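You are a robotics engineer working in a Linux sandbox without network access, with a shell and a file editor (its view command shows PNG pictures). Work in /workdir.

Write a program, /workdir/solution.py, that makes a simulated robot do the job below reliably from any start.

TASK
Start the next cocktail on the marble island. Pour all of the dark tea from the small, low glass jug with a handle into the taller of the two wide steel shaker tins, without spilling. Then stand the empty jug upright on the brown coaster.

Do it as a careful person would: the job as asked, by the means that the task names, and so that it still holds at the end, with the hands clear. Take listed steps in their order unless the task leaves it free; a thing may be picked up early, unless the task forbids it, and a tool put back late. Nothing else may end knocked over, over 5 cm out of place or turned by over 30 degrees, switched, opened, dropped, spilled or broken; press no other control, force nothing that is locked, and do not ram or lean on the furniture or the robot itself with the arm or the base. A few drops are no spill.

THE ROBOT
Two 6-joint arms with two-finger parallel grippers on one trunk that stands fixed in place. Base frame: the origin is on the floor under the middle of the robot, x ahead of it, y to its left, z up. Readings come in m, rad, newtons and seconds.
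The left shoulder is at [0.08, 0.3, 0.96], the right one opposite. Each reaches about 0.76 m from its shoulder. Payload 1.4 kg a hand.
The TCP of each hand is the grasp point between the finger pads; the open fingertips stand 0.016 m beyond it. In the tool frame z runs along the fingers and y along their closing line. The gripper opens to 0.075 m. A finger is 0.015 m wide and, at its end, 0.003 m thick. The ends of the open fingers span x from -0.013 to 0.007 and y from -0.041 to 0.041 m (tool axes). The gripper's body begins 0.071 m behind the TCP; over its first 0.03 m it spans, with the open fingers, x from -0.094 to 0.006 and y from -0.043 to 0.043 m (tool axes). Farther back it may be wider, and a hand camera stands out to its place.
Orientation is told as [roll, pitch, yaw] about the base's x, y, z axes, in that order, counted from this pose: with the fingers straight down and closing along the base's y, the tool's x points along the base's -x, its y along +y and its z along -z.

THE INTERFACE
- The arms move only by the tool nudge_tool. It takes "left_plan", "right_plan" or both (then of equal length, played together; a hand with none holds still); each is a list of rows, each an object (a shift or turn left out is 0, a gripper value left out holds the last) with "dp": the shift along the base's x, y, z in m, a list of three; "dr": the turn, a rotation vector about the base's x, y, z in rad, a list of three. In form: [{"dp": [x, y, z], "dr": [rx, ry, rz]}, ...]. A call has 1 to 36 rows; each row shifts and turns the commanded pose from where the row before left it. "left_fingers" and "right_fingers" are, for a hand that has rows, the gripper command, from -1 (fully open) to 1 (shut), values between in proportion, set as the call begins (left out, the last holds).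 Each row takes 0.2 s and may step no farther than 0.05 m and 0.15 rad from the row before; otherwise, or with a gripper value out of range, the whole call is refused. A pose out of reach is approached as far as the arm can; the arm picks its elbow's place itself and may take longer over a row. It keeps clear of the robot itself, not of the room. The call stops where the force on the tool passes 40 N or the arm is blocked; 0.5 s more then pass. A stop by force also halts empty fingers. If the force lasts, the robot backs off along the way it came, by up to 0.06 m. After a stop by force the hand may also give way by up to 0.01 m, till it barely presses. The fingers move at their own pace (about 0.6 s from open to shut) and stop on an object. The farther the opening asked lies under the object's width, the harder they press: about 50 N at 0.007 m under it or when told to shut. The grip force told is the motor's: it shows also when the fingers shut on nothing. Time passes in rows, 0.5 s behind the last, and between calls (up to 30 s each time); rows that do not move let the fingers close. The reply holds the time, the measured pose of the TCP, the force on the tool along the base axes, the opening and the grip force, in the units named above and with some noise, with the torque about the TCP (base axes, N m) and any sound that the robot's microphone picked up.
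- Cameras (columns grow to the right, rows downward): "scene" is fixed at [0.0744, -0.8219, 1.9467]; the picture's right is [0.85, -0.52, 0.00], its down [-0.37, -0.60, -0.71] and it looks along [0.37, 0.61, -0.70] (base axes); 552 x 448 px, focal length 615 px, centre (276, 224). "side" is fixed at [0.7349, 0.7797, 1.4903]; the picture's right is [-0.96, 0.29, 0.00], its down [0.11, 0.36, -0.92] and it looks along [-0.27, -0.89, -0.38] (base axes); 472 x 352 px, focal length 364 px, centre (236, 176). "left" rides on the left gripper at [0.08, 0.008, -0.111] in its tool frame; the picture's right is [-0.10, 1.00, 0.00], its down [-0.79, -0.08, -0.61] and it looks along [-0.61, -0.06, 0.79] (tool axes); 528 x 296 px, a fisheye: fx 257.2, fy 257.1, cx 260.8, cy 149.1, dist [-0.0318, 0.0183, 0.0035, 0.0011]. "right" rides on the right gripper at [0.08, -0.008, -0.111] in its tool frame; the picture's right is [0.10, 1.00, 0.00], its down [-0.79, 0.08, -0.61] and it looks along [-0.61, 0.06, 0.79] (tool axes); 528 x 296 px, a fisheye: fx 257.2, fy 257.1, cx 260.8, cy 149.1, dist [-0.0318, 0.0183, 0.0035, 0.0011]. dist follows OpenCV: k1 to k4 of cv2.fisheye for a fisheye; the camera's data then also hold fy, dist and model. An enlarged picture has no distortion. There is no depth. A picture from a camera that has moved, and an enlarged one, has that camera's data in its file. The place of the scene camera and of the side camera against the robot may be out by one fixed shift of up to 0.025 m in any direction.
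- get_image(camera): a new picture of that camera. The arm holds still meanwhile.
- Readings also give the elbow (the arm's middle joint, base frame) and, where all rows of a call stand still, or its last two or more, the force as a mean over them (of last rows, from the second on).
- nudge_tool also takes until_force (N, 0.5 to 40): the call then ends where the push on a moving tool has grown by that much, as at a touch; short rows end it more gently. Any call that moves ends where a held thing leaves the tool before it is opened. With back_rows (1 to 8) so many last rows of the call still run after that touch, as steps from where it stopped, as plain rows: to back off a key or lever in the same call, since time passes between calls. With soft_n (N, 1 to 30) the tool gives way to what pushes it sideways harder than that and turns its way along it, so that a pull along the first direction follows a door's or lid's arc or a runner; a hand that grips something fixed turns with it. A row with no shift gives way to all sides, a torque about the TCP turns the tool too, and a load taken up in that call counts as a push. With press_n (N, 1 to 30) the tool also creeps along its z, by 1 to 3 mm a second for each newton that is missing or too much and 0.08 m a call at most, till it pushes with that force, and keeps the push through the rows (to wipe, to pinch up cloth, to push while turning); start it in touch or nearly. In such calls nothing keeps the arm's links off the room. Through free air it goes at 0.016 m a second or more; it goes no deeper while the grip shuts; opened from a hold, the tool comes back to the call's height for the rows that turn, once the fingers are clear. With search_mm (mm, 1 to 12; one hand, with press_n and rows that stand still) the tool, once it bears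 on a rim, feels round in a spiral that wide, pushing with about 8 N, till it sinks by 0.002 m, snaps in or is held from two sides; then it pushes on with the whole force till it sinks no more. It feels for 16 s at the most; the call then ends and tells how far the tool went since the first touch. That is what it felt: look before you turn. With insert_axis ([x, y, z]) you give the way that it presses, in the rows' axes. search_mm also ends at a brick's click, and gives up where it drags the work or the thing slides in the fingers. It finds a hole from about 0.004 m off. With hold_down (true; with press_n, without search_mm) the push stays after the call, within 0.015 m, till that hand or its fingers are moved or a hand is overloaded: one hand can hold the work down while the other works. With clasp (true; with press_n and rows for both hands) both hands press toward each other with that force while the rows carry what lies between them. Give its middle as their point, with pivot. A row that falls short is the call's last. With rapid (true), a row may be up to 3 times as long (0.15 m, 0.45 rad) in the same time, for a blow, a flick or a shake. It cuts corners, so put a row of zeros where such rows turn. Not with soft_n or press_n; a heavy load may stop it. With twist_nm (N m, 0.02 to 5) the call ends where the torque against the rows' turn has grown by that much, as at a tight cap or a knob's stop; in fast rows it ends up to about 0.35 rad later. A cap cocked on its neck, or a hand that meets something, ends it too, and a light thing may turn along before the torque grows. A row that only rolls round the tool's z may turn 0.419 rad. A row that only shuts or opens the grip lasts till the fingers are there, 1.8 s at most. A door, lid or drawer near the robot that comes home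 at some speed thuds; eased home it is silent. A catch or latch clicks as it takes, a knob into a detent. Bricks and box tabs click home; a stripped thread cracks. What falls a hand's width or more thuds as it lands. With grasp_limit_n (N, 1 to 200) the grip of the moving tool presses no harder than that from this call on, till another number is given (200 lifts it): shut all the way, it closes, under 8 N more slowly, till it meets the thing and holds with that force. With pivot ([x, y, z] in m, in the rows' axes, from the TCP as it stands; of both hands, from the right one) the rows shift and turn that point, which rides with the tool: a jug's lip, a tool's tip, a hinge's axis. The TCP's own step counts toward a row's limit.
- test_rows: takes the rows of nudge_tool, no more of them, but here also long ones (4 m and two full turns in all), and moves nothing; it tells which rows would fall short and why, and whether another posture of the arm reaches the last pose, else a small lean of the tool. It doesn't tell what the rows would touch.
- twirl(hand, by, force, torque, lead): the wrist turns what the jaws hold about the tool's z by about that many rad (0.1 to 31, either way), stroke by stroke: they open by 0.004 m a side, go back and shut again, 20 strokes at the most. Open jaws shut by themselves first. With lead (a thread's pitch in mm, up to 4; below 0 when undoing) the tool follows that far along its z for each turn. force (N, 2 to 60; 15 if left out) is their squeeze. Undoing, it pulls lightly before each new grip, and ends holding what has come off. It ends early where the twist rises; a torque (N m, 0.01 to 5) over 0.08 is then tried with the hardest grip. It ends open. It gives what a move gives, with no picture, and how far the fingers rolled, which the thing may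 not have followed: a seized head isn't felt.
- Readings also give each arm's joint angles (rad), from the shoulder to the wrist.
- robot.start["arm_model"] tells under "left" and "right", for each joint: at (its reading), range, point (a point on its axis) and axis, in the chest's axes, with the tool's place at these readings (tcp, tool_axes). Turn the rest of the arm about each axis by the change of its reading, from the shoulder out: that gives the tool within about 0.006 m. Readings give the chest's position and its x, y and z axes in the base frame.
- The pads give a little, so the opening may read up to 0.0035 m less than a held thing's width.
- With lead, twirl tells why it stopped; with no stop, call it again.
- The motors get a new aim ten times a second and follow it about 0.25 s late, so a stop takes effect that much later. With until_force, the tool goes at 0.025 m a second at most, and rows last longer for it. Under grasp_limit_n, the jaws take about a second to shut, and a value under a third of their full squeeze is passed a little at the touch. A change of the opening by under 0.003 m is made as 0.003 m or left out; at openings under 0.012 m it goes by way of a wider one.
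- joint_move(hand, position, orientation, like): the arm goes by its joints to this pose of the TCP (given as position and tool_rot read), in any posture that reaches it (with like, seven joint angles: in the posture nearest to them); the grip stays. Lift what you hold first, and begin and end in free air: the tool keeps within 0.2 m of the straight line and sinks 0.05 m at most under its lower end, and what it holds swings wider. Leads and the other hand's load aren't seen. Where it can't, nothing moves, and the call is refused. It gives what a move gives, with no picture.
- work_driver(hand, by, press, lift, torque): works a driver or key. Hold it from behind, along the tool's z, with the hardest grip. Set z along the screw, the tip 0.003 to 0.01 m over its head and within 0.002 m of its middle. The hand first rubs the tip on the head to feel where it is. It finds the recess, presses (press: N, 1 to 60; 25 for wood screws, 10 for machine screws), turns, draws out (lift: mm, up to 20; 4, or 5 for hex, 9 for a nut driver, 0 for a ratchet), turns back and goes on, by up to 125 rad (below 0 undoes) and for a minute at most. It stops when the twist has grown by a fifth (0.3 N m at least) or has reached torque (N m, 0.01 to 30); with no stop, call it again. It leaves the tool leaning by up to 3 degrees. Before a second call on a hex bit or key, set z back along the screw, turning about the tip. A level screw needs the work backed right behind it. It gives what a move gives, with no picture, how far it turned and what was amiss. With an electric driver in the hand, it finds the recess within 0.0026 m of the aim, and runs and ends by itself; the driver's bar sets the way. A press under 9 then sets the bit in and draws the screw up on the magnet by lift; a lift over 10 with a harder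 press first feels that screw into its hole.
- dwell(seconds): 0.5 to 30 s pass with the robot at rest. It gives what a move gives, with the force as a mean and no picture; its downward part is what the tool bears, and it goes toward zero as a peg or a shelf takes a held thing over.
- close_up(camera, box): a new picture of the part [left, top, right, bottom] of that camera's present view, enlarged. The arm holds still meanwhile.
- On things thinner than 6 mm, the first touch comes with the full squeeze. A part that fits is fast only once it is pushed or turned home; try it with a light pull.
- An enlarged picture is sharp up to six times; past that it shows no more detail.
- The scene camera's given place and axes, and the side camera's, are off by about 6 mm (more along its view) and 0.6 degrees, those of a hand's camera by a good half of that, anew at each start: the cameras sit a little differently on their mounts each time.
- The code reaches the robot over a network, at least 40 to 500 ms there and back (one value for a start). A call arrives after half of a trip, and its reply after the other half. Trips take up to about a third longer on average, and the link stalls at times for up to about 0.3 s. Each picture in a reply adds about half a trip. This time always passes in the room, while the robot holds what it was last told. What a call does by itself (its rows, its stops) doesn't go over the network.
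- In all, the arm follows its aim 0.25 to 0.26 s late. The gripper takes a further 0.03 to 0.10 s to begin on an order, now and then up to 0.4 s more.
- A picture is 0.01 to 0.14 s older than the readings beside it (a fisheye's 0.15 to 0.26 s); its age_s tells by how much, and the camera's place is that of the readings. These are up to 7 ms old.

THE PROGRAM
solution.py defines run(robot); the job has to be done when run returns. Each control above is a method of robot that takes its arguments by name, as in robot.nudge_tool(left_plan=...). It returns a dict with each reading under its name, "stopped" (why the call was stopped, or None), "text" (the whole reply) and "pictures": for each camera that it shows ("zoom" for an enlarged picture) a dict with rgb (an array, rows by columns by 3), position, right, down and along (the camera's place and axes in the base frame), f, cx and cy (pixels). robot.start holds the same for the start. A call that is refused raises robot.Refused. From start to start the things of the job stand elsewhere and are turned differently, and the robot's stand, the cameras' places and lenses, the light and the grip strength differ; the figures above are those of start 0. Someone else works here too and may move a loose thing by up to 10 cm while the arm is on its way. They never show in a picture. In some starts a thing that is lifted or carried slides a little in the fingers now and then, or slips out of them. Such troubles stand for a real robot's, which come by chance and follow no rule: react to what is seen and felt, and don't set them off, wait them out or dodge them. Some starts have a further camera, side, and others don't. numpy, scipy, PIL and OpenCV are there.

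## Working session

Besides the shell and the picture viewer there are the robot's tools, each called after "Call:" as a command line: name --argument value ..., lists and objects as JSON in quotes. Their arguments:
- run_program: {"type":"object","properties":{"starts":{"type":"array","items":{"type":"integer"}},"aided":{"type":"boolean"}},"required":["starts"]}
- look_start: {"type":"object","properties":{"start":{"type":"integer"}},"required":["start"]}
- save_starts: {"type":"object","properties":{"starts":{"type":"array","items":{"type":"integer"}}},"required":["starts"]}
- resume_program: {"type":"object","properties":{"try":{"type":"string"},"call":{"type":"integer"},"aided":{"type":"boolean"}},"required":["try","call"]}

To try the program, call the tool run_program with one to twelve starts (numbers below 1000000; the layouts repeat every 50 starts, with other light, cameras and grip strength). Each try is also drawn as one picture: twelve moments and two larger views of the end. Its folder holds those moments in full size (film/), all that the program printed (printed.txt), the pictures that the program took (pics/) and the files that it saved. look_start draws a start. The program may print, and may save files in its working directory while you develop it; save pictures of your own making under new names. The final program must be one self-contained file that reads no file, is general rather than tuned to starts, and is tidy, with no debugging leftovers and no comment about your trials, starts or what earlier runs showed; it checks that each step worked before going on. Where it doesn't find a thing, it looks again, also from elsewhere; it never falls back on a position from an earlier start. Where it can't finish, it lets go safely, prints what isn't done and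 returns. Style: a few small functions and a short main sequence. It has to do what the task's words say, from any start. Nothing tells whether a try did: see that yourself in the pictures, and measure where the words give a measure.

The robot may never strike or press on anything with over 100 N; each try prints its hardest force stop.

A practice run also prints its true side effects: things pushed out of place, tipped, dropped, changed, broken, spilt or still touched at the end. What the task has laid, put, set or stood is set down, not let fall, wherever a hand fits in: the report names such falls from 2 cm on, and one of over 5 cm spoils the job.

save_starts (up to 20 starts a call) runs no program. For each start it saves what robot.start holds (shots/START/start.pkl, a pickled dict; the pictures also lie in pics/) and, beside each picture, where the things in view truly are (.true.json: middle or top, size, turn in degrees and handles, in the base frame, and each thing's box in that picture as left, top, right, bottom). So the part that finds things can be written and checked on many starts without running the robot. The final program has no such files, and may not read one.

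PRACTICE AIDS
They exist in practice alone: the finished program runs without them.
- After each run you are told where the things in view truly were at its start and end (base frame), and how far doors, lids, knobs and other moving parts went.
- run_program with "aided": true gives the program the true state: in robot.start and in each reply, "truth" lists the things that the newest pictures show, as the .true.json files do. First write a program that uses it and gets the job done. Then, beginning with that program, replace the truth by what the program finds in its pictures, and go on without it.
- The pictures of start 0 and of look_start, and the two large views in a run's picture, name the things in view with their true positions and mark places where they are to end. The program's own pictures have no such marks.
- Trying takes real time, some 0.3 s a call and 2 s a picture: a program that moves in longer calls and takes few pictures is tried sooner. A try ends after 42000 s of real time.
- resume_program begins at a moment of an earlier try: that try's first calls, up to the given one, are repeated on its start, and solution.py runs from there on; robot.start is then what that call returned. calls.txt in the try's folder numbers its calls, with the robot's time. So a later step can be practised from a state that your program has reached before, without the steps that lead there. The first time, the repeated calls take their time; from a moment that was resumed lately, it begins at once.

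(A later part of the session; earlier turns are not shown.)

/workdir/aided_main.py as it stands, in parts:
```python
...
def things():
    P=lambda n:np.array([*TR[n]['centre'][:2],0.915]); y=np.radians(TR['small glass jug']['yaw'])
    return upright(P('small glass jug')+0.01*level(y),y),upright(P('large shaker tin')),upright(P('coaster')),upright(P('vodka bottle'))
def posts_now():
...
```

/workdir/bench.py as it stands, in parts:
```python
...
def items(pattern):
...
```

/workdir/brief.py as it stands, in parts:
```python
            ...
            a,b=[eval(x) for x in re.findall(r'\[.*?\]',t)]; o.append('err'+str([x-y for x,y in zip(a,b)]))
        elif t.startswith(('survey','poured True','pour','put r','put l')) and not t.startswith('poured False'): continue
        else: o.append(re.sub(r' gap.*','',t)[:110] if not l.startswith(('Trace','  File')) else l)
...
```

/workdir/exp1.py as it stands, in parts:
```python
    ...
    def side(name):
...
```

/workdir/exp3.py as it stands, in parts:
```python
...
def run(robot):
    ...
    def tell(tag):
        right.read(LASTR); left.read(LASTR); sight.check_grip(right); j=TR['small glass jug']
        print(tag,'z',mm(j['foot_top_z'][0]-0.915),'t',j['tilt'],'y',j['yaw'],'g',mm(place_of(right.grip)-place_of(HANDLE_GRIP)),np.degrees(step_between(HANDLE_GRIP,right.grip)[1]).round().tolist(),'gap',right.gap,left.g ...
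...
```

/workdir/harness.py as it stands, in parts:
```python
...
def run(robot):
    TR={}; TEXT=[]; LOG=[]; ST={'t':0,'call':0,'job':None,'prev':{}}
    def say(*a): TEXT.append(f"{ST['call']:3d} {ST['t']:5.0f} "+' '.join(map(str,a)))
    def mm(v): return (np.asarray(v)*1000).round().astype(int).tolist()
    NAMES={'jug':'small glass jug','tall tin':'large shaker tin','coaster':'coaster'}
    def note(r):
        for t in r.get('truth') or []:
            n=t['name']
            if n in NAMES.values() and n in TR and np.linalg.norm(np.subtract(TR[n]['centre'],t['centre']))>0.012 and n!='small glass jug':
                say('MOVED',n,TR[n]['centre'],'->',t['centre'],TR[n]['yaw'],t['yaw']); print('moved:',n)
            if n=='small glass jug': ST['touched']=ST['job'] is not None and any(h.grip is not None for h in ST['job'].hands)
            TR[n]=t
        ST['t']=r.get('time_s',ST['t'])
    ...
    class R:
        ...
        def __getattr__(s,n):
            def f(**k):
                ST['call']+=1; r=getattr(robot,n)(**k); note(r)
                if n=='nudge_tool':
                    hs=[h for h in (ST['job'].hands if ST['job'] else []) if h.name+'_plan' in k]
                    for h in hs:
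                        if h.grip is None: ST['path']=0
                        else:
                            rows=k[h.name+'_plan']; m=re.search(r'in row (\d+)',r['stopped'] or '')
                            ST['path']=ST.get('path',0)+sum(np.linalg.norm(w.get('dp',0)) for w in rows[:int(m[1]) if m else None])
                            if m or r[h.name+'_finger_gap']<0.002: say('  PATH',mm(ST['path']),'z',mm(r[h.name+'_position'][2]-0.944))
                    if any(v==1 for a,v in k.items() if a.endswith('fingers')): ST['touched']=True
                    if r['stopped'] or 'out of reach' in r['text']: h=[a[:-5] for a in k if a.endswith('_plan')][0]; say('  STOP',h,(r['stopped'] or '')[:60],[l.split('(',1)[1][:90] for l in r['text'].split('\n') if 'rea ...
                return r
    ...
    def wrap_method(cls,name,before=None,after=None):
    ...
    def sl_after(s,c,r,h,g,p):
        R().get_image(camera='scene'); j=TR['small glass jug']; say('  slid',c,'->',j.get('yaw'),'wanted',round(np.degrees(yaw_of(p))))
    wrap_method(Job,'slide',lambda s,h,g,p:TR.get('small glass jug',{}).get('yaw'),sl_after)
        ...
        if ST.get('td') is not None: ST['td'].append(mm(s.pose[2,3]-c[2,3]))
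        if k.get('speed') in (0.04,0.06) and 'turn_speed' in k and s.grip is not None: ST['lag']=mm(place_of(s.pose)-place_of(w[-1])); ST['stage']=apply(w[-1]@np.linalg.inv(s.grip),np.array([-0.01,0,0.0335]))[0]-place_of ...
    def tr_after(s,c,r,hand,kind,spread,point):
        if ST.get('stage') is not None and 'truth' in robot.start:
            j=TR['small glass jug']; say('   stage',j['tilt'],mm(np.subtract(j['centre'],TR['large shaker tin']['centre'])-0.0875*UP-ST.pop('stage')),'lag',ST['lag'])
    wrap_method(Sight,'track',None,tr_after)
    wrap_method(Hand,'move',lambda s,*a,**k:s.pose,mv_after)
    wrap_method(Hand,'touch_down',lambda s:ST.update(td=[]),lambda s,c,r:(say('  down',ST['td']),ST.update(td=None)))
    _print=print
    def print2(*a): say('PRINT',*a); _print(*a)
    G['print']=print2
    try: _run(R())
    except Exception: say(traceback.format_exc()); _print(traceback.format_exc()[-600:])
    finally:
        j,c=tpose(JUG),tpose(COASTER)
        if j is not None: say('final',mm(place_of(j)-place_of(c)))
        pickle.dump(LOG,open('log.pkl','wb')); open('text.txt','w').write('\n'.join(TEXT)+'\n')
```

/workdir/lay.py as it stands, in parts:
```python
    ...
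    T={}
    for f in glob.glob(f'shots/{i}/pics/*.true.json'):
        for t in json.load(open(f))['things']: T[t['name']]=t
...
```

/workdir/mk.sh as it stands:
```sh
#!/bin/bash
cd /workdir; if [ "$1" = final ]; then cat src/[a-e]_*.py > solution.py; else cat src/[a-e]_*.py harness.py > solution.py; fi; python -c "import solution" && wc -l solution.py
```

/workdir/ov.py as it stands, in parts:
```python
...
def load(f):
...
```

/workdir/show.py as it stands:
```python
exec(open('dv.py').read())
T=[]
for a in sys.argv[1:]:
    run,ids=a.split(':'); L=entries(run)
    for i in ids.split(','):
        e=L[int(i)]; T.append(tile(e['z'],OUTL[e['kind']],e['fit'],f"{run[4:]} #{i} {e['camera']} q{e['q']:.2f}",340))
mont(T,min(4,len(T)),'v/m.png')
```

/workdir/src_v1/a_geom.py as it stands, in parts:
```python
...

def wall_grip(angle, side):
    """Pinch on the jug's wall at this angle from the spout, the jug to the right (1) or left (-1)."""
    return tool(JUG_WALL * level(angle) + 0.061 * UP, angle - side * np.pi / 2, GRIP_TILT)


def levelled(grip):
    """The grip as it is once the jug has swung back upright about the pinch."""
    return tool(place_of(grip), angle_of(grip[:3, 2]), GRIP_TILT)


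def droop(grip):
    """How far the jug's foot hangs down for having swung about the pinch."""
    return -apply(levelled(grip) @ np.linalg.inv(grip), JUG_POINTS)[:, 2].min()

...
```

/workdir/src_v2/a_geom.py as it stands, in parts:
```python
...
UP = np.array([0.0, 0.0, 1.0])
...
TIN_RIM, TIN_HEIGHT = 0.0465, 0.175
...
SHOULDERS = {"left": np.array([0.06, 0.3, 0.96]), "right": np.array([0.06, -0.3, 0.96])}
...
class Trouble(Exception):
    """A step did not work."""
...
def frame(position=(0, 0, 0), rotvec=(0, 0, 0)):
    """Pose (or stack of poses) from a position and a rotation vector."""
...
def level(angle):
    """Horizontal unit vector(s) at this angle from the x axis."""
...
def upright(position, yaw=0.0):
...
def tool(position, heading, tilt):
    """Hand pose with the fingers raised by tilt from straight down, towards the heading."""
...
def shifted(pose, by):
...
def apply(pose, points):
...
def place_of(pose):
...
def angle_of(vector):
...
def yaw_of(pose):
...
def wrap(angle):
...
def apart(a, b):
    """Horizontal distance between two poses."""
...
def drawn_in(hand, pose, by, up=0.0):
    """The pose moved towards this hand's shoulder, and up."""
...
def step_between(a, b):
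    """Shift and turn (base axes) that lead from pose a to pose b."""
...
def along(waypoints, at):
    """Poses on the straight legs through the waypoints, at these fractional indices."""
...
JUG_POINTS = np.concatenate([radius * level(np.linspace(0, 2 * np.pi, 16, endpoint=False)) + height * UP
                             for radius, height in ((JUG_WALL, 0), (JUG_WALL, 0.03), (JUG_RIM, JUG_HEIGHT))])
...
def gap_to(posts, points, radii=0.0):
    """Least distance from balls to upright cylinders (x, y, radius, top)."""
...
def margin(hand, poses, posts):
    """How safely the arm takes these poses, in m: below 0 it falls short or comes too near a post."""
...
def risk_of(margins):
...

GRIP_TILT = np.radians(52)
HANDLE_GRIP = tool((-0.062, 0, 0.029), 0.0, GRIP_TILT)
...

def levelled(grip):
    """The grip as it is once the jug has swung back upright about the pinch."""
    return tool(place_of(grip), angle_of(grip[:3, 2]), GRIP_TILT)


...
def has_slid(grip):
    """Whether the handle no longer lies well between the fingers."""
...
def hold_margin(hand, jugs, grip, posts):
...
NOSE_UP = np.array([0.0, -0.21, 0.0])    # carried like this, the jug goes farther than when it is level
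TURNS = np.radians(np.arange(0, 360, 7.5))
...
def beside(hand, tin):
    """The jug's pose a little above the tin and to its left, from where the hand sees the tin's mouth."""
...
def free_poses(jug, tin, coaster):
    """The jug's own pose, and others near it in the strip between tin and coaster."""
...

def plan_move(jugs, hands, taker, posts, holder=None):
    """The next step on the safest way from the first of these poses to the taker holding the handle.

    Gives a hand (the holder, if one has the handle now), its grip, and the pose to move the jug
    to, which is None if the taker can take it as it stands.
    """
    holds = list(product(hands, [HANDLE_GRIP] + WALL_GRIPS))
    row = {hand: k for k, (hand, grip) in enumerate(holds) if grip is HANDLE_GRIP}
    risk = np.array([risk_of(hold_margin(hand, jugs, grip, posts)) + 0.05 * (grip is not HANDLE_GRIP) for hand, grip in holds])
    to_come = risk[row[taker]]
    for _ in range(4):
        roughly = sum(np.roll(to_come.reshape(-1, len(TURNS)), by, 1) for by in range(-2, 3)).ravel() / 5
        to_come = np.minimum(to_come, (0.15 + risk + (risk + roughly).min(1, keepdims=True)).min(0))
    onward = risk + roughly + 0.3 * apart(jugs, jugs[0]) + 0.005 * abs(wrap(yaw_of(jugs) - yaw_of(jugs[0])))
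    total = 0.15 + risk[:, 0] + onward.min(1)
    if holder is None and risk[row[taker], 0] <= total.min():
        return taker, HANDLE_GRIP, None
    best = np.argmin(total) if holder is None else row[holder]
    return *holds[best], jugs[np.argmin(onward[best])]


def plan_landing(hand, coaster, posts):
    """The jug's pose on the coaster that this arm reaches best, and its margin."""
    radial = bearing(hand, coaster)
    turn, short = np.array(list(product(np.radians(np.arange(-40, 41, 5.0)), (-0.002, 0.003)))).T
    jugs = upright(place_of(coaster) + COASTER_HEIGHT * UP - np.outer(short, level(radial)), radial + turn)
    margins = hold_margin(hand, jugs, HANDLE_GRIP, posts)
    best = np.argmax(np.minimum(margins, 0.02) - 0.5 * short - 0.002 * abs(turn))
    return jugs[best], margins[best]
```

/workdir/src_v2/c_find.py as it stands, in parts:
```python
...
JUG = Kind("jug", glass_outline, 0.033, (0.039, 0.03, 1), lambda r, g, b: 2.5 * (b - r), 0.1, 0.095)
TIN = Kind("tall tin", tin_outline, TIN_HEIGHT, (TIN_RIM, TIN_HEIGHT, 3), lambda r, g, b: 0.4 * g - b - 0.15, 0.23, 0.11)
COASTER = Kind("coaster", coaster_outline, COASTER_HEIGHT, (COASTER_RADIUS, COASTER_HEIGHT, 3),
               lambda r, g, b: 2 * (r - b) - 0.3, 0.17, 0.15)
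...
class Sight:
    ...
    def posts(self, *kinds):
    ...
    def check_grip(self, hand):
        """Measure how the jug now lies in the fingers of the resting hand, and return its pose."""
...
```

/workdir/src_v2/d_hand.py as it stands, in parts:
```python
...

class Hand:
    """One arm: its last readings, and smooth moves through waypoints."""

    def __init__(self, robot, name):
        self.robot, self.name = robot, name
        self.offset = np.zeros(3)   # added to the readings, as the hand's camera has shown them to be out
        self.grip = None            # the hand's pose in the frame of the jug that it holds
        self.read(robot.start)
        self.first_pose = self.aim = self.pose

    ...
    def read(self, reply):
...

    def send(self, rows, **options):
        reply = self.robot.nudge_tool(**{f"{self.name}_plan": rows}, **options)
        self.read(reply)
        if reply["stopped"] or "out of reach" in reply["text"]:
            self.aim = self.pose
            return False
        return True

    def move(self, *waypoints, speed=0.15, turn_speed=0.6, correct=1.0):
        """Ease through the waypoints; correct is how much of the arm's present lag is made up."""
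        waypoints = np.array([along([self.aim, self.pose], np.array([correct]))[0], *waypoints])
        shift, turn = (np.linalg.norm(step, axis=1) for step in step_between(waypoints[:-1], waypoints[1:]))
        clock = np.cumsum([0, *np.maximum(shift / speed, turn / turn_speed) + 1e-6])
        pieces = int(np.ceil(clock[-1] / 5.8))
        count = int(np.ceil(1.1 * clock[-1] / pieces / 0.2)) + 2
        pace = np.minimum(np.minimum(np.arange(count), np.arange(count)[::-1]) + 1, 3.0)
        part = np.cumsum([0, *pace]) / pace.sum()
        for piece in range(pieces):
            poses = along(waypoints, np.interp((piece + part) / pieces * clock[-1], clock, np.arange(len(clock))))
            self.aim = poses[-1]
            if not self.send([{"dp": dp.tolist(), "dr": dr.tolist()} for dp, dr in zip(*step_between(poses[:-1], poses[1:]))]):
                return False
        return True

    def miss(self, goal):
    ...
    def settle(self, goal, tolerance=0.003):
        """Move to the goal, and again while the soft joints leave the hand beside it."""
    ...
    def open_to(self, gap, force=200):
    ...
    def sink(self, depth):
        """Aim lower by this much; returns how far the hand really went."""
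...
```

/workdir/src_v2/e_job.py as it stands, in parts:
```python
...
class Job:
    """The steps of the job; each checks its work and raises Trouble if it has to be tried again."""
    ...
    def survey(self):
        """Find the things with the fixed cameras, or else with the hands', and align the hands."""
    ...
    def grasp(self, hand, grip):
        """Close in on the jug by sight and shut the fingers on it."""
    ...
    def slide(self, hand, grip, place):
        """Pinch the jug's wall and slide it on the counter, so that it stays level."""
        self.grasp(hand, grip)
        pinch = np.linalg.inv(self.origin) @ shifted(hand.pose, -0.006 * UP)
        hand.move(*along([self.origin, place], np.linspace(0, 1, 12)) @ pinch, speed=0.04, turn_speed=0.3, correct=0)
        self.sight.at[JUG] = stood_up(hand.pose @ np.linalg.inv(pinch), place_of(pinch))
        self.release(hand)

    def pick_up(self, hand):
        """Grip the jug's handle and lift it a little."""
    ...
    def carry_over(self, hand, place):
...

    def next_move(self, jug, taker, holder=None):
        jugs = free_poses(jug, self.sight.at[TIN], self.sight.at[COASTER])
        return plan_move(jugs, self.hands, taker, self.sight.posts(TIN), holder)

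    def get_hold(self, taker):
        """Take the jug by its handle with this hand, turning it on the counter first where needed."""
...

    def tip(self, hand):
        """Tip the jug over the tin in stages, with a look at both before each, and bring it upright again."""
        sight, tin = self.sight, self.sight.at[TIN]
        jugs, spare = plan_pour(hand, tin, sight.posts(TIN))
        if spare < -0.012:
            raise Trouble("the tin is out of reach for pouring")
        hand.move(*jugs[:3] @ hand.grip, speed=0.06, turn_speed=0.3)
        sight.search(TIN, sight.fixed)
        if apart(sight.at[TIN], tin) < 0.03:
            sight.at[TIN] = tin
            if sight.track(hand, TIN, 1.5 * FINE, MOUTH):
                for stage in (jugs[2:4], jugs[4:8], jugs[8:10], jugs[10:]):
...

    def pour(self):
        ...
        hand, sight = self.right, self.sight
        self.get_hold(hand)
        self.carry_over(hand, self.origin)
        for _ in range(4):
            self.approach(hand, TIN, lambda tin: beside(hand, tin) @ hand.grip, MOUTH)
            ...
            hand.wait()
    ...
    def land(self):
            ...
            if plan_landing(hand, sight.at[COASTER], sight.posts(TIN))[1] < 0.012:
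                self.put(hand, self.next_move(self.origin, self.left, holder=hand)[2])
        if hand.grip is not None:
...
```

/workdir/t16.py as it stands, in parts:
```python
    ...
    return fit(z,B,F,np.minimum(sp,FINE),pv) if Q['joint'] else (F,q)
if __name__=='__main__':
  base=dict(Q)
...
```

```bash
cd /workdir; cat > ed.py <<'E'
def sub(f,a,b):
    f='src/'+f if not f.startswith(('src/','harn','t')) else f
    s=open(f).read(); assert s.count(a)==1,(f,a,s.count(a)); open(f,'w').write(s.replace(a,b))
def between(f,a,b,new):
    f='src/'+f if not f.startswith(('src/','harn','t')) else f
    s=open(f).read(); assert s.count(a)==1,(f,a,s.count(a)); i=s.index(a); j=s.index(b,i+1); open(f,'w').write(s[:i]+new+s[j:])
E
python - <<'E'
from ed import *
between('a_geom.py','GRIP_TILT = np.radians(52)','def levelled','''def wall_grip(angle, side):
    """A pinch on the wall at this angle from the spout, with the fingers pointing along it to one side."""
    return (upright((0, 0, 0), angle) @ frame((0.043, -0.006 * side, 0.059), (0, 0.12, 0))
            @ tool((0, 0, 0), side * np.pi / 2, np.radians(60)))


GRIP_TILT = np.radians(52)
HANDLE_GRIP = tool((-0.062, 0, 0.029), 0.0, GRIP_TILT)
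WALL_GRIPS = [wall_grip(angle, side) for angle in np.radians(np.r_[-135:-34:10, 35:136:10]) for side in (1, -1)]
HELPER_GRIPS = [wall_grip(angle, -1) for angle in np.radians([45, 55])]


''')
between('a_geom.py','def plan_move','def plan_landing','''def plan_move(jugs, hands, needs, posts, holder=None):
    """The next step on the safest way from the first of these poses to one where each hand can take a grip it needs.

    Gives a hand (the holder, if one has the handle now), its grip and the pose to move the jug to,
    or None if the jug is best taken as it stands.
    """
    def risks(hand, grip):
        return risk_of(hold_margin(hand, jugs, grip, posts))

    holds = list(product(hands, [HANDLE_GRIP] + WALL_GRIPS))
    risk = np.array([risks(hand, grip) + 0.05 * (grip is not HANDLE_GRIP) for hand, grip in holds])
    to_come = at_once = sum(np.min([risks(hand, grip) for grip in grips], 0) for hand, grips in needs.items())
    for _ in range(4):
        roughly = sum(np.roll(to_come.reshape(-1, len(TURNS)), by, 1) for by in range(-2, 3)).ravel() / 5
        to_come = np.minimum(to_come, (0.15 + risk + (risk + roughly).min(1, keepdims=True)).min(0))
    onward = risk + roughly + 0.3 * apart(jugs, jugs[0]) + 0.005 * abs(wrap(yaw_of(jugs) - yaw_of(jugs[0])))
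    total = 0.15 + risk[:, 0] + onward.min(1)
    if holder is not None:
        total[[hand is not holder or grip is not HANDLE_GRIP for hand, grip in holds]] = np.inf
    elif at_once[0] <= total.min():
        return None
    best = np.argmin(total)
    return *holds[best], jugs[np.argmin(onward[best])]


def plan_lift(hand, helper, pinch, jug, tin, posts):
    """The jug's poses for two hands: raised clear of the tin, then as far towards it as the helper reaches."""
    def margins(jugs):
        return np.minimum.reduce([
            margin(hand, jugs @ hand.grip, posts), margin(helper, jugs @ pinch, posts),
            margin(helper, shifted(jugs @ pinch, 0.05 * UP), posts), gap_to(posts, apply(jugs, JUG_POINTS)) - 0.015])

    goal, parts = beside(hand, tin), np.linspace(0, 1, 11)
    tops = [upright((jug[0, 3] - back, jug[1, 3] + aside, goal[2, 3]), (yaw_of(jug) + yaw_of(goal)) / 2) @ frame(rotvec=NOSE_UP)
            for back, aside in product(np.arange(0, 0.16, 0.025), np.arange(-0.1, 0.11, 0.025))]
    top = min(tops, key=lambda top: risk_of(margins(along([jug, top], parts))).sum() + 2 * apart(top, goal))
    onward = along([top, goal], parts)
    return [top, onward[np.cumprod(margins(onward[1:]) > 0.01).sum()]]


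''')
sub('d_hand.py',"""        self.read(robot.start)
""","""        self.partner = None         # the other hand, while it holds the jug too and follows this one
        self.read(robot.start)
""")
between('d_hand.py','    def send(','    def move(','''    def send(self, rows, **options):
        reply = self.robot.nudge_tool(**{f"{self.name}_plan": rows}, **options)
        if self.partner:
            self.partner.read(reply)
        self.read(reply)
        if reply["stopped"] or "out of reach" in reply["text"]:
            self.aim = self.pose
            return False
        return True

''')
sub('d_hand.py',"""            if not self.send([{"dp": dp.tolist(), "dr": dr.tolist()} for dp, dr in zip(*step_between(poses[:-1], poses[1:]))]):
                return False
""","""            follow = {}
            if self.partner:
                follow[f"{self.partner.name}_plan"] = rows_of(poses @ np.linalg.inv(self.pose) @ self.partner.pose)
            if not self.send(rows_of(poses), **follow):
                return False
""")
sub('d_hand.py',"class Hand:",'''def rows_of(poses):
    return [{"dp": dp.tolist(), "dr": dr.tolist()} for dp, dr in zip(*step_between(poses[:-1], poses[1:]))]


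class Hand:''')
sub('e_job.py',"Pinch the jug's wall and slide it on the counter, so that it stays level.","Grip the jug and slide it on the counter, so that it stays level.")
between('e_job.py','    def next_move(','    def tip(','''    def next_move(self, jug, needs, holder=None):
        jugs = free_poses(jug, self.sight.at[TIN], self.sight.at[COASTER])
        return plan_move(jugs, self.hands, needs, self.sight.posts(TIN), holder)

    def bring_within_reach(self, needs):
        """Turn and shift the jug on the counter till each of these hands can take one of its grips."""
        for _ in range(6):
            self.survey()
            move = self.next_move(self.sight.at[JUG], needs)
            if move is None:
                return
            self.slide(*move)
        raise Trouble("the jug's handle could not be brought within reach")

    def lift(self, hand, helper):
        """Raise the full jug with both hands, for one grip alone may slip; then the helper lets go."""
        sight = self.sight
        self.bring_within_reach({hand: [HANDLE_GRIP], helper: HELPER_GRIPS})
        pinch = max(HELPER_GRIPS, key=lambda grip: hold_margin(helper, sight.at[JUG], grip, sight.posts(TIN)))
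        self.grasp(helper, pinch)
        self.grasp(hand, HANDLE_GRIP)
        hand.grip, hand.partner, way_back = np.linalg.inv(self.origin) @ hand.pose, helper, [hand.pose]
        try:
            for goal in plan_lift(hand, helper, pinch, self.origin, sight.at[TIN], sight.posts(TIN)) @ hand.grip:
                hand.settle(goal, 0.015)
                way_back.insert(0, hand.pose)
                if hand.miss(goal) > 0.04:
                    raise Trouble("the hands could not raise the jug")
            sight.check_grip(hand)
            if has_slid(hand.grip):
                raise Trouble("the jug slid in the fingers as it was lifted")
        except Trouble:
            hand.grip = None
            hand.move(*way_back, speed=0.05)
            hand.sink(0.02)
            raise
        finally:
            hand.partner = None
        helper.open_to(0, force=3)
        helper.open_to(0.022)
        helper.settle(shifted(helper.pose, 0.05 * UP), 0.012)
        helper.move(drawn_in(helper, helper.pose, 0.1), helper.rest)

''')
sub('e_job.py',"""        self.get_hold(hand)
        self.carry_over(hand, self.origin)
""","""        self.lift(hand, self.left)
""")
sub('e_job.py',"self.next_move(self.origin, self.left, holder=hand)[2]","self.next_move(self.origin, {self.left: [HANDLE_GRIP]}, holder=hand)[2]")
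sub('e_job.py',"            self.get_hold(hand)\n","            self.bring_within_reach({hand: [HANDLE_GRIP]})\n            self.pick_up(hand)\n")
E
cat > tplan.py <<'E'
exec(open('src/a_geom.py').read())
import json,glob,time,sys
class H:
    def __init__(s,name,off=0): s.name=name; s.shoulder=SHOULDERS[name]+off; s.grip=None
def alltruth(i):
    T={}
    for f in glob.glob(f'shots/{i}/pics/*.true.json'):
        for t in json.load(open(f))['things']: T[t['name']]=t
    return T
def truth(i):
    T=alltruth(i)
    P=lambda n:np.array([*T[n]['centre'][:2],0.915]); y=np.radians(T['small glass jug']['yaw'])
    return upright(P('small glass jug')+0.01*level(y),y),upright(P('large shaker tin')),upright(P('coaster')),upright(P('vodka bottle'))
mm=lambda v:(1000*np.asarray(v)).round().astype(int).tolist()
if __name__=='__main__':
  worst=float(sys.argv[1])
  for i in range(40):
    jug,tin,co,bo=truth(i); posts=[(*place_of(tin)[:2],TIN_RIM,1.09)]
    L,R=H('left',worst*np.array([-0.008,0.012,-0.03])),H('right',worst*np.array([-0.008,-0.012,-0.03]))
    o=f'{i:2d} y{np.degrees(yaw_of(jug)):4.0f}'
    for k in range(6):
        mv=plan_move(free_poses(jug,tin,co),[L,R],{R:[HANDLE_GRIP],L:HELPER_GRIPS},posts)
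        if mv is None: break
        h,g,goal=mv; o+=f" {h.name[0]}{'H' if g is HANDLE_GRIP else 'W'}{mm(hold_margin(h,jug,g,posts))}>{mm(hold_margin(h,goal,g,posts))}"; jug=goal
    pinch=max(HELPER_GRIPS,key=lambda g:hold_margin(L,jug,g,posts)); R.grip=HANDLE_GRIP; t0=time.time()
    top,ho=plan_lift(R,L,pinch,jug,tin,posts); P=along([jug,top],np.linspace(0,1,11))
    print(f"{o:38s} y{np.degrees(yaw_of(jug)):3.0f} {mm(hold_margin(R,jug,HANDLE_GRIP,posts))} {mm(hold_margin(L,jug,pinch,posts))} top {mm(place_of(top)[:2])} gap {mm(gap_to(posts,apply(P,JUG_POINTS)).min())} L{mm(margin(L,shifted(top@pinch,0.05*UP),posts))} two {mm(np.linalg.norm(place_of(top)-place_of(jug))+apart(top,ho))} left {mm(apart(ho,beside(R,tin)))}".replace(', ',','))
print(time.time()-t0)
E
export OMP_NUM_THREADS=1; python tplan.py 0
```

```text
 0 y  21                               y 21 55 24 top [497,57] gap 78 L35 two 322 left 166
 1 y  59                               y 59 12 55 top [429,-7] gap 164 L31 two 304 left 162
 2 y 163 rW69>43 rW40>46               y 35 83 55 top [449,-7] gap 98 L29 two 288 left 188
 3 y  43                               y 43 31 100 top [411,-36] gap 94 L27 two 297 left 79
 4 y  94 lW43>104                      y 27 65 96 top [467,33] gap 68 L34 two 282 left 40
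 5 y  90 lW34>47                       y 52 68 95 top [441,4] gap 129 L28 two 312 left 66
 6 y -18 lH104>33                      y 20 52 79 top [475,5] gap 97 L29 two 293 left 103
 7 y -90 lW40>31                       y  0 64 92 top [425,-67] gap 124 L26 two 301 left 80
 8 y  90 lW75>50                       y 52 56 85 top [428,-1] gap 98 L28 two 294 left 23
 9 y  87 lW52>104                      y 19 66 100 top [462,19] gap 74 L33 two 284 left 28
10 y -37 lH102>48                      y  8 90 72 top [447,-29] gap 91 L31 two 289 left 101
11 y -47 lH71>47                       y  6 86 67 top [443,-19] gap 79 L36 two 304 left 97
12 y  90 rW49>69                       y 37 86 101 top [402,-36] gap 124 L34 two 297 left 140
13 y -79 lW30>50                       y -4 50 90 top [421,-59] gap 93 L30 two 313 left 48
14 y -20 rH58>74                       y 25 74 46 top [473,13] gap 119 L33 two 304 left 150
15 y  -4                               y -4 49 74 top [436,-14] gap 40 L41 two 308 left 38
16 y  27                               y 27 85 52 top [480,12] gap 150 L30 two 285 left 191
17 y -48 lH55>61                       y -3 91 61 top [421,-52] gap 98 L33 two 290 left 113
18 y  90 lW57>39                       y 45 54 101 top [409,-31] gap 117 L28 two 315 left 64
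19 y -19                               y-19 23 53 top [440,-36] gap 71 L31 two 295 left 62
20 y 178 lW44>47                       y 73 28 65 top [443,52] gap 153 L33 two 337 left 53
21 y 126 lW90>48                       y 51 70 84 top [400,-24] gap 119 L29 two 299 left 50
22 y  90 rW19>30                       y 52 33 45 top [483,44] gap 92 L28 two 304 left 150
23 y 115 lW56>26                       y 55 43 69 top [476,37] gap 124 L28 two 297 left 139
24 y -79 lW36>33                       y-11 31 30 top [460,27] gap 61 L41 two 324 left 91
25 y  90 rW23>27 rW34>27               y 30 62 37 top [502,69] gap 129 L36 two 338 left 152
26 y  -1                               y -1 33 45 top [474,3] gap 56 L31 two 305 left 28
27 y  90 lW39>74                       y 23 56 99 top [458,-9] gap 71 L29 two 307 left 34
28 y   4                               y  4 59 94 top [461,17] gap 50 L40 two 291 left 5
29 y -17 rH43>70                       y 13 70 60 top [442,-29] gap 73 L33 two 293 left 119
30 y 176 lW30>25 lW63>92               y 41 80 97 top [483,28] gap 104 L26 two 261 left 65
31 y  49                               y 49 86 90 top [445,3] gap 142 L31 two 285 left 145
32 y -79 lH18>65                       y 19 65 101 top [478,17] gap 58 L31 two 278 left 35
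33 y -46 lH82>57                       y  7 63 64 top [463,-6] gap 89 L32 two 295 left 125
34 y   1                               y  1 71 46 top [463,-14] gap 176 L29 two 282 left 180
35 y   3                               y  3 56 98 top [454,-22] gap 110 L31 two 288 left 66
36 y 178 lW51>34                       y 80 19 50 top [430,51] gap 186 L34 two 328 left 112
37 y  90 lW83>48                       y 45 68 84 top [395,-31] gap 114 L31 two 306 left 38
38 y-171 rW39>41 lW59>40               y -6 79 87 top [430,-58] gap 135 L28 two 281 left 108
39 y  90 lW18>86                       y 23 63 106 top [469,14] gap 75 L33 two 288 left 52
0.036550045013427734
```

```bash
cd /workdir; python - <<'E'
s=open('harness.py').read()
s=s.replace("if h.name+'_plan' in k]","if h.name+'_plan' in k and not (h.grip is None and any(o.grip is not None for o in ST['job'].hands))]")
s=s.replace("""                            if m or r[h""","""                            if h.partner: say('  two',mm(ST['path']),'gaps',mm(r['right_finger_gap']),mm(r['left_finger_gap']),round(r['right_finger_force']),round(r['left_finger_force']))
                            if m or r[h""")
s=s.replace("'H' if g is HANDLE_GRIP else 'W'","'H' if g is HANDLE_GRIP else 'W%.0f'%np.degrees(angle_of(place_of(g)))")
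s=s.replace("say('  slid',c,'->',j.get('yaw'),'wanted',round(np.degrees(yaw_of(p))))","say('  slid',c,'->',j.get('yaw'),'wanted',round(np.degrees(yaw_of(p))))")
s=s.replace("    _print=print\n","""    def lf_after(s,c,r,h,hp):
        R().get_image(camera=h.name); j=TR['small glass jug']; say('  lifted',j['centre'],j['tilt'])
    wrap_method(Job,'lift',None,lf_after)
    _print=print
""")
open('harness.py','w').write(s)
E
./mk.sh
```

```text
1133 solution.py
```

Call:
run_program --starts '[7,0,4,38,11]' --aided true

```text
start 7: the program ran to its end; ended at 298 s after 173 calls; force stops 0; side effects: none; picture: runs/034_start7/film.png
truly, at the start (base frame, m): small glass jug middle [0.59, 0.043, 0.948], turned -90.0 degrees; large shaker tin middle [0.572, -0.222, 1.003], turned -126.0 degrees; coaster middle [0.545, 0.251, 0.918], turned -136.0 degrees; vodka bottle middle [0.68, 0.293, 1.067], turned 82.0 degrees; tall cocktail glass middle [0.65, -0.473, 0.994], turned 90.0 degrees; ice cube middle [0.635, -0.467, 1.054], turned 71.0 degrees; ice cube middle [0.665, -0.464, 1.055], turned -56.0 degrees; tall cocktail glass middle [0.646, -0.572, 0.994], turned 90.0 degrees; ice cube middle [0.636, -0.565, 1.055], turned 70.0 degrees; ice cube middle [0.661, -0.573, 1.057], turned -94.0 degrees; long bar spoon middle [0.807, 0.123, 0.921], turned -175.0 degrees; wooden cork stopper middle [0.68, 0.293, 1.219], turned 82.0 degrees; steel jigger middle [0.814, 0.172, 0.976], turned 90.0 degrees; black napkin middle [0.778, 0.076, 0.917], its own corners [[0.871, 0.01, 0.916], [0.872, 0.016, 0.917], [0.864, 0.014, 0.918], [0.864, 0.016, 0.919]], 26% lying open
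truly, at the end (base frame, m): small glass jug middle [0.528, 0.252, 0.954], turned -6.0 degrees; large shaker tin middle [0.572, -0.222, 1.003], turned -126.0 degrees; coaster middle [0.545, 0.251, 0.918], turned -136.0 degrees; ice cube middle [0.635, -0.467, 1.054], turned 71.0 degrees; vodka bottle middle [0.68, 0.293, 1.067], turned 82.0 degrees; tall cocktail glass middle [0.65, -0.473, 0.994], turned 90.0 degrees
truly, parts that move: island barware drawer slides from 0 (shut) to 400 (open) mm: 0 at the start, 0 to 0 on the way, 0 at the end

start 0: the program ran to its end; ended at 322 s after 178 calls; force stops 0; side effects: none; picture: runs/034_start0/film.png
truly, at the start (base frame, m): small glass jug middle [0.638, -0.047, 0.948], turned 21.0 degrees; large shaker tin middle [0.662, -0.213, 1.003], turned -32.0 degrees; coaster middle [0.591, 0.174, 0.918], turned 6.0 degrees; vodka bottle middle [0.73, 0.243, 1.067], turned 82.0 degrees; tall cocktail glass middle [0.7, -0.523, 0.994], turned 90.0 degrees; ice cube middle [0.685, -0.517, 1.054], turned 71.0 degrees; ice cube middle [0.715, -0.514, 1.055], turned -56.0 degrees
truly, at the end (base frame, m): small glass jug middle [0.587, 0.176, 0.954], turned -14.0 degrees; large shaker tin middle [0.662, -0.213, 1.003], turned -32.0 degrees; coaster middle [0.591, 0.174, 0.918], turned 6.0 degrees
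truly, parts that move: island barware drawer slides from 0 (shut) to 400 (open) mm: 0 at the start, 0 to 0 on the way, 0 at the end

start 4: the program ran to its end; ended at 517 s after 317 calls; force stops 0; side effects: none; picture: runs/034_start4/film.png
truly, at the start (base frame, m): small glass jug middle [0.568, 0.073, 0.948], turned 94.0 degrees; large shaker tin middle [0.635, -0.063, 1.003], turned -163.0 degrees; coaster middle [0.573, 0.27, 0.918], turned -18.0 degrees; tall cocktail glass middle [0.65, -0.373, 0.994], turned 90.0 degrees; ice cube middle [0.635, -0.367, 1.054], turned 71.0 degrees; tall cocktail glass middle [0.646, -0.472, 0.994], turned 90.0 degrees; ice cube middle [0.665, -0.364, 1.055], turned -56.0 degrees; vodka bottle middle [0.68, 0.393, 1.067], turned 82.0 degrees; ice cube middle [0.636, -0.465, 1.055], turned 70.0 degrees; ice cube middle [0.661, -0.473, 1.057], turned -94.0 degrees; long bar spoon middle [0.807, 0.223, 0.921], turned -175.0 degrees; black napkin middle [0.778, 0.176, 0.917], its own corners [[0.871, 0.11, 0.916], [0.872, 0.116, 0.917], [0.864, 0.114, 0.918], [0.864, 0.116, 0.919]], 26% lying open; steel jigger middle [0.814, 0.272, 0.976], turned 90.0 degrees; lime wedge middle [0.808, -0.391, 0.95], turned -130.0 degrees; chamomile tea cup middle [0.607, -0.678, 0.943], turned 90.0 degrees; island barware drawer middle [0.748, 0.075, 0.763], slid to 0.0 (shut 0.0, open 0.4)
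truly, at the end (base frame, m): small glass jug middle [0.561, 0.274, 0.954], turned -3.0 degrees; large shaker tin middle [0.635, -0.063, 1.003], turned -163.0 degrees; coaster middle [0.573, 0.27, 0.918], turned -18.0 degrees; ice cube middle [0.635, -0.367, 1.054], turned 71.0 degrees; tall cocktail glass middle [0.65, -0.373, 0.994], turned 90.0 degrees; ice cube middle [0.636, -0.465, 1.055], turned 70.0 degrees; ice cube middle [0.665, -0.364, 1.055], turned -56.0 degrees; tall cocktail glass middle [0.646, -0.472, 0.994], turned 90.0 degrees; vodka bottle middle [0.68, 0.393, 1.067], turned 82.0 degrees
truly, parts that move: island barware drawer slides from 0 (shut) to 400 (open) mm: 0 at the start, 0 to 0 on the way, 0 at the end
Trouble while pouring the tea into the tall tin: the fingers got no firm hold.
Trouble while pouring the tea into the tall tin: the fingers got no firm hold.
Trouble while standing the jug on the coaster: the jug slipped out of the fingers.

start 38: the program ran to its end; ended at 291 s after 166 calls; force stops 0; side effects: none; picture: runs/034_start38/film.png
truly, at the start (base frame, m): small glass jug middle [0.617, -0.036, 0.948], turned -171.0 degrees; large shaker tin middle [0.611, -0.229, 1.003], turned -22.0 degrees; coaster middle [0.525, 0.115, 0.918], turned -105.0 degrees; vodka bottle middle [0.68, 0.243, 1.067], turned 82.0 degrees; tall cocktail glass middle [0.65, -0.523, 0.994], turned 90.0 degrees; ice cube middle [0.635, -0.517, 1.054], turned 71.0 degrees; ice cube middle [0.665, -0.514, 1.055], turned -56.0 degrees; tall cocktail glass middle [0.646, -0.622, 0.994], turned 90.0 degrees; island barware drawer middle [0.748, -0.075, 0.763], slid to 0.0 (shut 0.0, open 0.4); wooden cork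 stopper middle [0.68, 0.243, 1.219], turned 82.0 degrees; long bar spoon middle [0.807, 0.073, 0.921], turned -175.0 degrees; measuring jug middle [0.78, 0.51, 0.987], turned 150.0 degrees
truly, at the end (base frame, m): small glass jug middle [0.513, 0.104, 0.954], turned 43.0 degrees; large shaker tin middle [0.611, -0.229, 1.003], turned -22.0 degrees; coaster middle [0.525, 0.115, 0.918], turned -105.0 degrees; vodka bottle middle [0.68, 0.243, 1.067], turned 82.0 degrees; ice cube middle [0.635, -0.517, 1.054], turned 71.0 degrees
truly, parts that move: island barware drawer slides from 0 (shut) to 400 (open) mm: 0 at the start, 0 to 0 on the way, 0 at the end

start 11: the program ran to its end; ended at 343 s after 190 calls; force stops 0; side effects: none; picture: runs/034_start11/film.png
truly, at the start (base frame, m): small glass jug middle [0.608, -0.012, 0.948], turned -47.0 degrees; large shaker tin middle [0.635, -0.185, 1.003], turned 137.0 degrees; coaster middle [0.542, 0.133, 0.918], turned -86.0 degrees; vodka bottle middle [0.68, 0.293, 1.067], turned 82.0 degrees; tall cocktail glass middle [0.65, -0.473, 0.994], turned 90.0 degrees; ice cube middle [0.635, -0.467, 1.054], turned 71.0 degrees; ice cube middle [0.665, -0.464, 1.055], turned -56.0 degrees; tall cocktail glass middle [0.646, -0.572, 0.994], turned 90.0 degrees; long bar spoon middle [0.807, 0.123, 0.921], turned -175.0 degrees; wooden cork stopper middle [0.68, 0.293, 1.219], turned 82.0 degrees; steel jigger middle [0.814, 0.172, 0.976], turned 90.0 degrees; black napkin middle [0.778, 0.076, 0.917], its own corners [[0.871, 0.01, 0.916], [0.872, 0.016, 0.917], [0.864, 0.014, 0.918], [0.864, 0.016, 0.919]], 26% lying open
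truly, at the end (base frame, m): small glass jug middle [0.528, 0.129, 0.954], turned 42.0 degrees; large shaker tin middle [0.635, -0.185, 1.003], turned 137.0 degrees; coaster middle [0.542, 0.134, 0.918], turned -86.0 degrees; ice cube middle [0.635, -0.467, 1.054], turned 71.0 degrees; vodka bottle middle [0.68, 0.293, 1.067], turned 82.0 degrees; tall cocktail glass middle [0.65, -0.473, 0.994], turned 90.0 degrees; ice cube middle [0.665, -0.464, 1.055], turned -56.0 degrees
truly, parts that move: island barware drawer slides from 0 (shut) to 400 (open) mm: 0 at the start, 0 to 0 on the way, 0 at the end
Trouble while pouring the tea into the tall tin: the jug slid in the fingers as it was lifted.
```

```bash
cd /workdir
sed -i "s/elif t.startswith(('survey'/elif t.startswith('stage'): o.append(re.sub(r'stage (\\\\d+) (\\\\[.*?\\\\]).*',r's\\\\1\\\\2',t))\n        elif t.startswith(('survey'/" brief.py; python brief.py '034_*' | cut -c1-1900
```

```text
== 034_start0
take right H 55 off [-8,13,10] | miss [2,0,0] 7 50 | slid 21.0 -> 27.0 wanted 29 | take left W63 24 off [-14,29,-16] | miss [0,-1,2] 7 50 | take right H 67 off [-15,19,5] | miss [3,-1,-3] 7 50 | two 277 | two 289 | two 332 | g4t.16 | lifted [0.488,0.039,1.158] 16 | g4t.20 | s23[-7,1,-7] | g5t.10 | s30[0,3,-18] | g4t.12 | s71[-1,0,-1] | g3t.12 | s91[-7,0,18] | g3t.01 | s121[-5,3,11] | g4t-.02 | land | #34 scene coaster s20 q0.08 REJECT g[52,-16,26] t[42,-1,26] yNone | down [-8,-2,0] | put off by [-3,2,5] | take left H 41 off [-5,21,-16] | miss [1,-1,2] 6 50 | g5t-.02 | g6t.04 | down [-11,-6,-4,-2,1] | put off by [4,1,-8] | final [6,0,6]
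== 034_start11
take left H 56 off [16,15,-12] | miss [-1,-2,-6] 7 52 | slid -47.0 -> 3.0 wanted 4 | take left W63 75 off [21,4,-10] | miss [0,-4,4] 8 52 | take right H 89 off [18,-11,-11] | #16 right jug s13 q0.14  g[-2,-6,0] t[29,2,0] y16 | #18 right jug s8 q0.13  g[1,-6,5] t[31,2,3] y15 | STOP right  ["row 1: the arm can't take that pose from this posture; short by 0.0 m and 0.07 rad)"] [0.69,0.5 | miss [1,14,4] 8 53 | two 255 | two 275 | two 317 | g-1(#19 q0.07 [1,14,4] [3.0,-1.0,1.0])t.10 | PRINT Trouble while pouring the tea into the tall tin: the jug slid in the fingers as it was lifted. | let_go | #21 scene jug s20 q0.21  g[-5,56,4] t[21,9,4] y-1 | take left W53 103 off [26,10,-10] | miss [-1,-3,5] 7 52 | take right H 76 off [18,0,-9] | #26 right jug s13 q0.14  g[-6,3,8] t[23,17,7] y19 | #28 right jug s8 q0.13  g[1,-1,3] t[29,13,2] y20 | miss [4,7,1] 10 53 | two 262 | two 278 | two 323 | g11(#29 q0.11 [-4,6,5] [1.0,11.0,-0.0])t.16 | lifted [0.436,-0.023,1.156] 16 | g10t.20 | #34 right tall tin s8 q0.3  g[-1,-8,0] t[13,-2,0] yNone | s21[5,10,-7] | g9t.17 | s30[1,-1,-7] | g9t.12 | s69[14,1,-12] | g11t.06 | s90[11,3,5] | g12t-.01 | s121[8,-1,17] | g2t-.03 | land | #44 scene coaster s20 q0.1 REJECT g[8,-10,3] t[28,-3,3] yNone | #45 side coaster s20 q0.19  g[-10,10,9] t[11,17,9] yNone | #46 side coaster s20 q0.14 REJECT g[16,4,-12] t[-46,122,-12] yNone | #47 side coaster s20 q0.15  g[-17,-6,-5] t[-33,126,-5] yNone | #48 right coaster s13 q0.27  g[22,15,6] t[18,27,6] yNone | g2t.03 | down [-9,-3,0] | put off by [-1,-1,3] | final [-7,2,6]
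== 034_start38
#4 left jug s25 q0.21  g[-3,1,-43] t[-21,16,-43] y0 | take right W-87 28 off [-10,6,-16] | miss [-2,3,-1] 7 58 | slid -171.0 -> -91.0 wanted -90 | take left W133 67 off [-4,6,26] | #15 left jug s8 q0.21  g[4,4,10] t[-8,19,10] y-2 | miss [4,0,6] 9 57 | slid -91.0 -> -7.0 wanted -1 | take left W63 71 off [-25,14,16] | miss [2,-5,6] 9 58 | take right H 72 off [-7,4,-13] | #22 right jug s13 q0.17  g[-3,4,3] t[-7,18,3] y12 | #24 right jug s8 q0.15  g[1,-5,-2] t[-3,9,-2] y12 | STOP right  ['row 5: the arm would meet the other arm; short by 0.005 m and 0.0 rad)'] [0.79,0.57,0.0,1.36,| miss [3,-1,-4] 7 58 | two 254 | two 266 | two 292 | g9t.14 | lifted [0.44,-0.09,1.156] 17 | g8t.35 | s17[-7,5,-11] | g10t.17 | s26[4,8,-23] | g8t.12 | s66[11,7,-8] | g8t.10 | s87[7,8,5] | g8t-.01 | s116[5,8,14] | g6t-.03 | land | #40 scene coaster s20 q0.09 REJECT g[49,34,13] t[37,49,13] yNone | g6(#43 q0.13 [-8,-5,-3] [-2.0,6.0,1.0])t.01 | down [-7,-8,-9,-1,0] | put off by [1,0,-13] | #45 right coaster s13 q0.18  g[-3,-2,1] t[-14,14,1] yNone | final [-5,-4,6]
== 034_start4
#0 scene tall tin s20 q0.12  g[11,8,-12] t[-148,149,-12] yNone | #6 scene jug s20 q0.08 REJECT g[-53,11,8] t[-39,9,8] y108 | #7 scene jug s50 q0.07 REJECT g[-56,7,11] t[-42,6,12] y50 | take left W43 47 off [17,-13,8] | miss [-5,-5,2] 6 58 | slid 94.0 -> 10.0 wanted 26 | take left W53 98 off [15,-18,3] | miss [2,-6,5] 7 58 | take right H 42 off [3,-24,-11] | #19 right jug s13 q0.17  g[-13,-11,4] t[11,-18,3] y19 | #21 right jug s8 q0.11  g[3,-5,5] t[27,-11,4] y18 | PRINT Trouble while pouring the tea into the tall tin: the fingers got no firm hold. | let_go | take left W63 105 off [15,-11,8] | miss [3,-4,5] 6 58 | take right H 34 off [12,-9,-13] | #28 right jug s13 q0.15  g[-1,7,1] t[23,-3,0] y23 | #30 right jug s8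 q0.11  g[0,-5,2] t[24,-15,2] y21 | PRINT Trouble while pouring the tea into the tall tin: the fingers got no firm hold. | let_go | take left H 101 off [13,-9,9] | miss [1,0,2] 6 58 | slid 0.0 -> 28.0 wanted 29 | take left W53 101 off [12,-14,6] | miss [1,-4,7] 7 58 | take right H 43 off [13,-11,-10] | #43 right jug s13 q0.17  g[-2,1,7] t[23,-2,6] y18 | #45 right jug s8 q0.12  g[2,-4,3] t[27,-7,2] y17 | miss [3,5,-1] 9 58 | two 240 | two 260 | two 292 | g11t.12 | lifted [0.496,0.004,1.164] 20 | g10t.13 | s23[0,-1,-10] | g12t.10 | s30[3,2,-17] | g12t.13 | s66[11,3,-6] | g11t.08 | s88[3,7,10] | g11t.01 | s119[1,2,19] | g8t-.01 | land | #61 scene coaster s20 q0.1 REJECT g[29,32,43] t[42,27,43] yNone | #62 side coaster s20 q0.14 REJECT g[5,-11,1] t[18,-16,1] yNone | down [-9,-4,-1,0] | put off by [2,2,-5] | take left H 60 off [15,-6,9] | miss [1,-2,3] 6 58 | g3t.01 | PATH 180 z 63 | STOP left stopped in row 8 (left hand): the held thing left the tool;  [] [0.42,0.09,0.0,1.84,0.38,2.01, | PRINT Trouble while standing the jug on the coaster: the jug slipped out of the fingers. | let_go | land | #74 scene jug s20 q0.04 REJECT g[10,11,-9] t[86,-46,-8] y-22 | #75 scene
== 034_start7
take left W-93 50 off [24,-20,11] | miss [2,6,2] 6 54 | slid -90.0 -> 16.0 wanted -1 | take left W63 107 off [9,-21,5] | miss [2,-5,7] 4 53 | take right H 103 off [17,-6,18] | #16 right jug s13 q0.12  g[6,2,-2] t[33,-9,-3] y21 | #18 right jug s8 q0.1  g[5,-1,-1] t[32,-11,-2] y21 | miss [2,5,3] 10 44 | two 273 | two 287 | two 321 | g3(#19 q0.16 [-1,0,8] [3.0,3.0,5.0])t.14 | lifted [0.419,-0.095,1.152] 15 | g2t.23 | #24 right tall tin s8 q0.19  g[-3,-10,9] t[7,-19,9] yNone | s29[-5,6,-2] | g3(#25 q0.15 [-2,-2,8] [1.0,3.0,1.0])t.12 | s36[-6,-4,-7] | g3(#27 q0.14 [-2,-1,8] [1.0,3.0,-0.0])t.11 | s78[-10,-8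,15] | g2t.03 | s100[-16,-8,20] | g6t.01 | #32 right tall tin s8 q0.22  g[6,0,-4] t[17,-10,-4] yNone | s127[-13,-5,8] | g4t-.03 | land | down [-4,-1,0] | put off by [-1,4,8] | take left H 95 off [16,-18,14] | miss [2,-2,2] 6 53 | g-1t.01 | g-2t-.03 | down [-9,-2,0] | put off by [1,-1,7] | #48 left coaster s13 q0.19  g[0,0,-3] t[12,-13,-3] yNone | final [-7,0,6]
```

```bash
cd /workdir; cat > t27.py <<'E'
import pickle,glob,sys,numpy as np
exec(open('src/a_geom.py').read())
for f in sorted(glob.glob(f'runs/{sys.argv[1]}/log.pkl')):
    L=pickle.load(open(f,'rb')); last=None
    for k,e in enumerate(L):
        if e['kind']!='jug' or e['camera'] not in('left','right'): continue
        t=e['truth']['small glass jug']; y=np.radians(t['yaw']); c=np.array(t['centre'])+0.01*level(y)
        if e['camera']=='left' and e['spread'][0]<0.01: last=(k,y,c,t['tilt'])
        elif e['camera']=='right' and last and k==last[0]+1:
            d=(c-last[2])@upright((0,0,0),last[1])[:3,:3]
            print(f.split('/')[1],k,'yaw',round(np.degrees(last[1])),'turn',round(np.degrees(y-last[1])),'shift',(1000*d).round(),'tilt',t['tilt'])
E
python t27.py '034_*'; python show.py 034_start7:15,16,18 034_start11:16,18,19 2>&1 | tail -3
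```

```text
034_start0 16 yaw 27 turn -3 shift [-1. -0.  1.] tilt 1
034_start11 16 yaw 3 turn -14 shift [-6.  1.  1.] tilt 3
034_start11 26 yaw 47 turn -13 shift [-6.  3.  1.] tilt 2
034_start38 22 yaw -7 turn -11 shift [-6.  0.  1.] tilt 2
034_start4 19 yaw 10 turn -14 shift [-6.  3.  1.] tilt 2
034_start4 28 yaw 6 turn -16 shift [-7.  4.  1.] tilt 1
034_start4 43 yaw 28 turn -13 shift [-5.  4.  1.] tilt 2
034_start7 16 yaw 16 turn -20 shift [-10.   4.   1.] tilt 1
```

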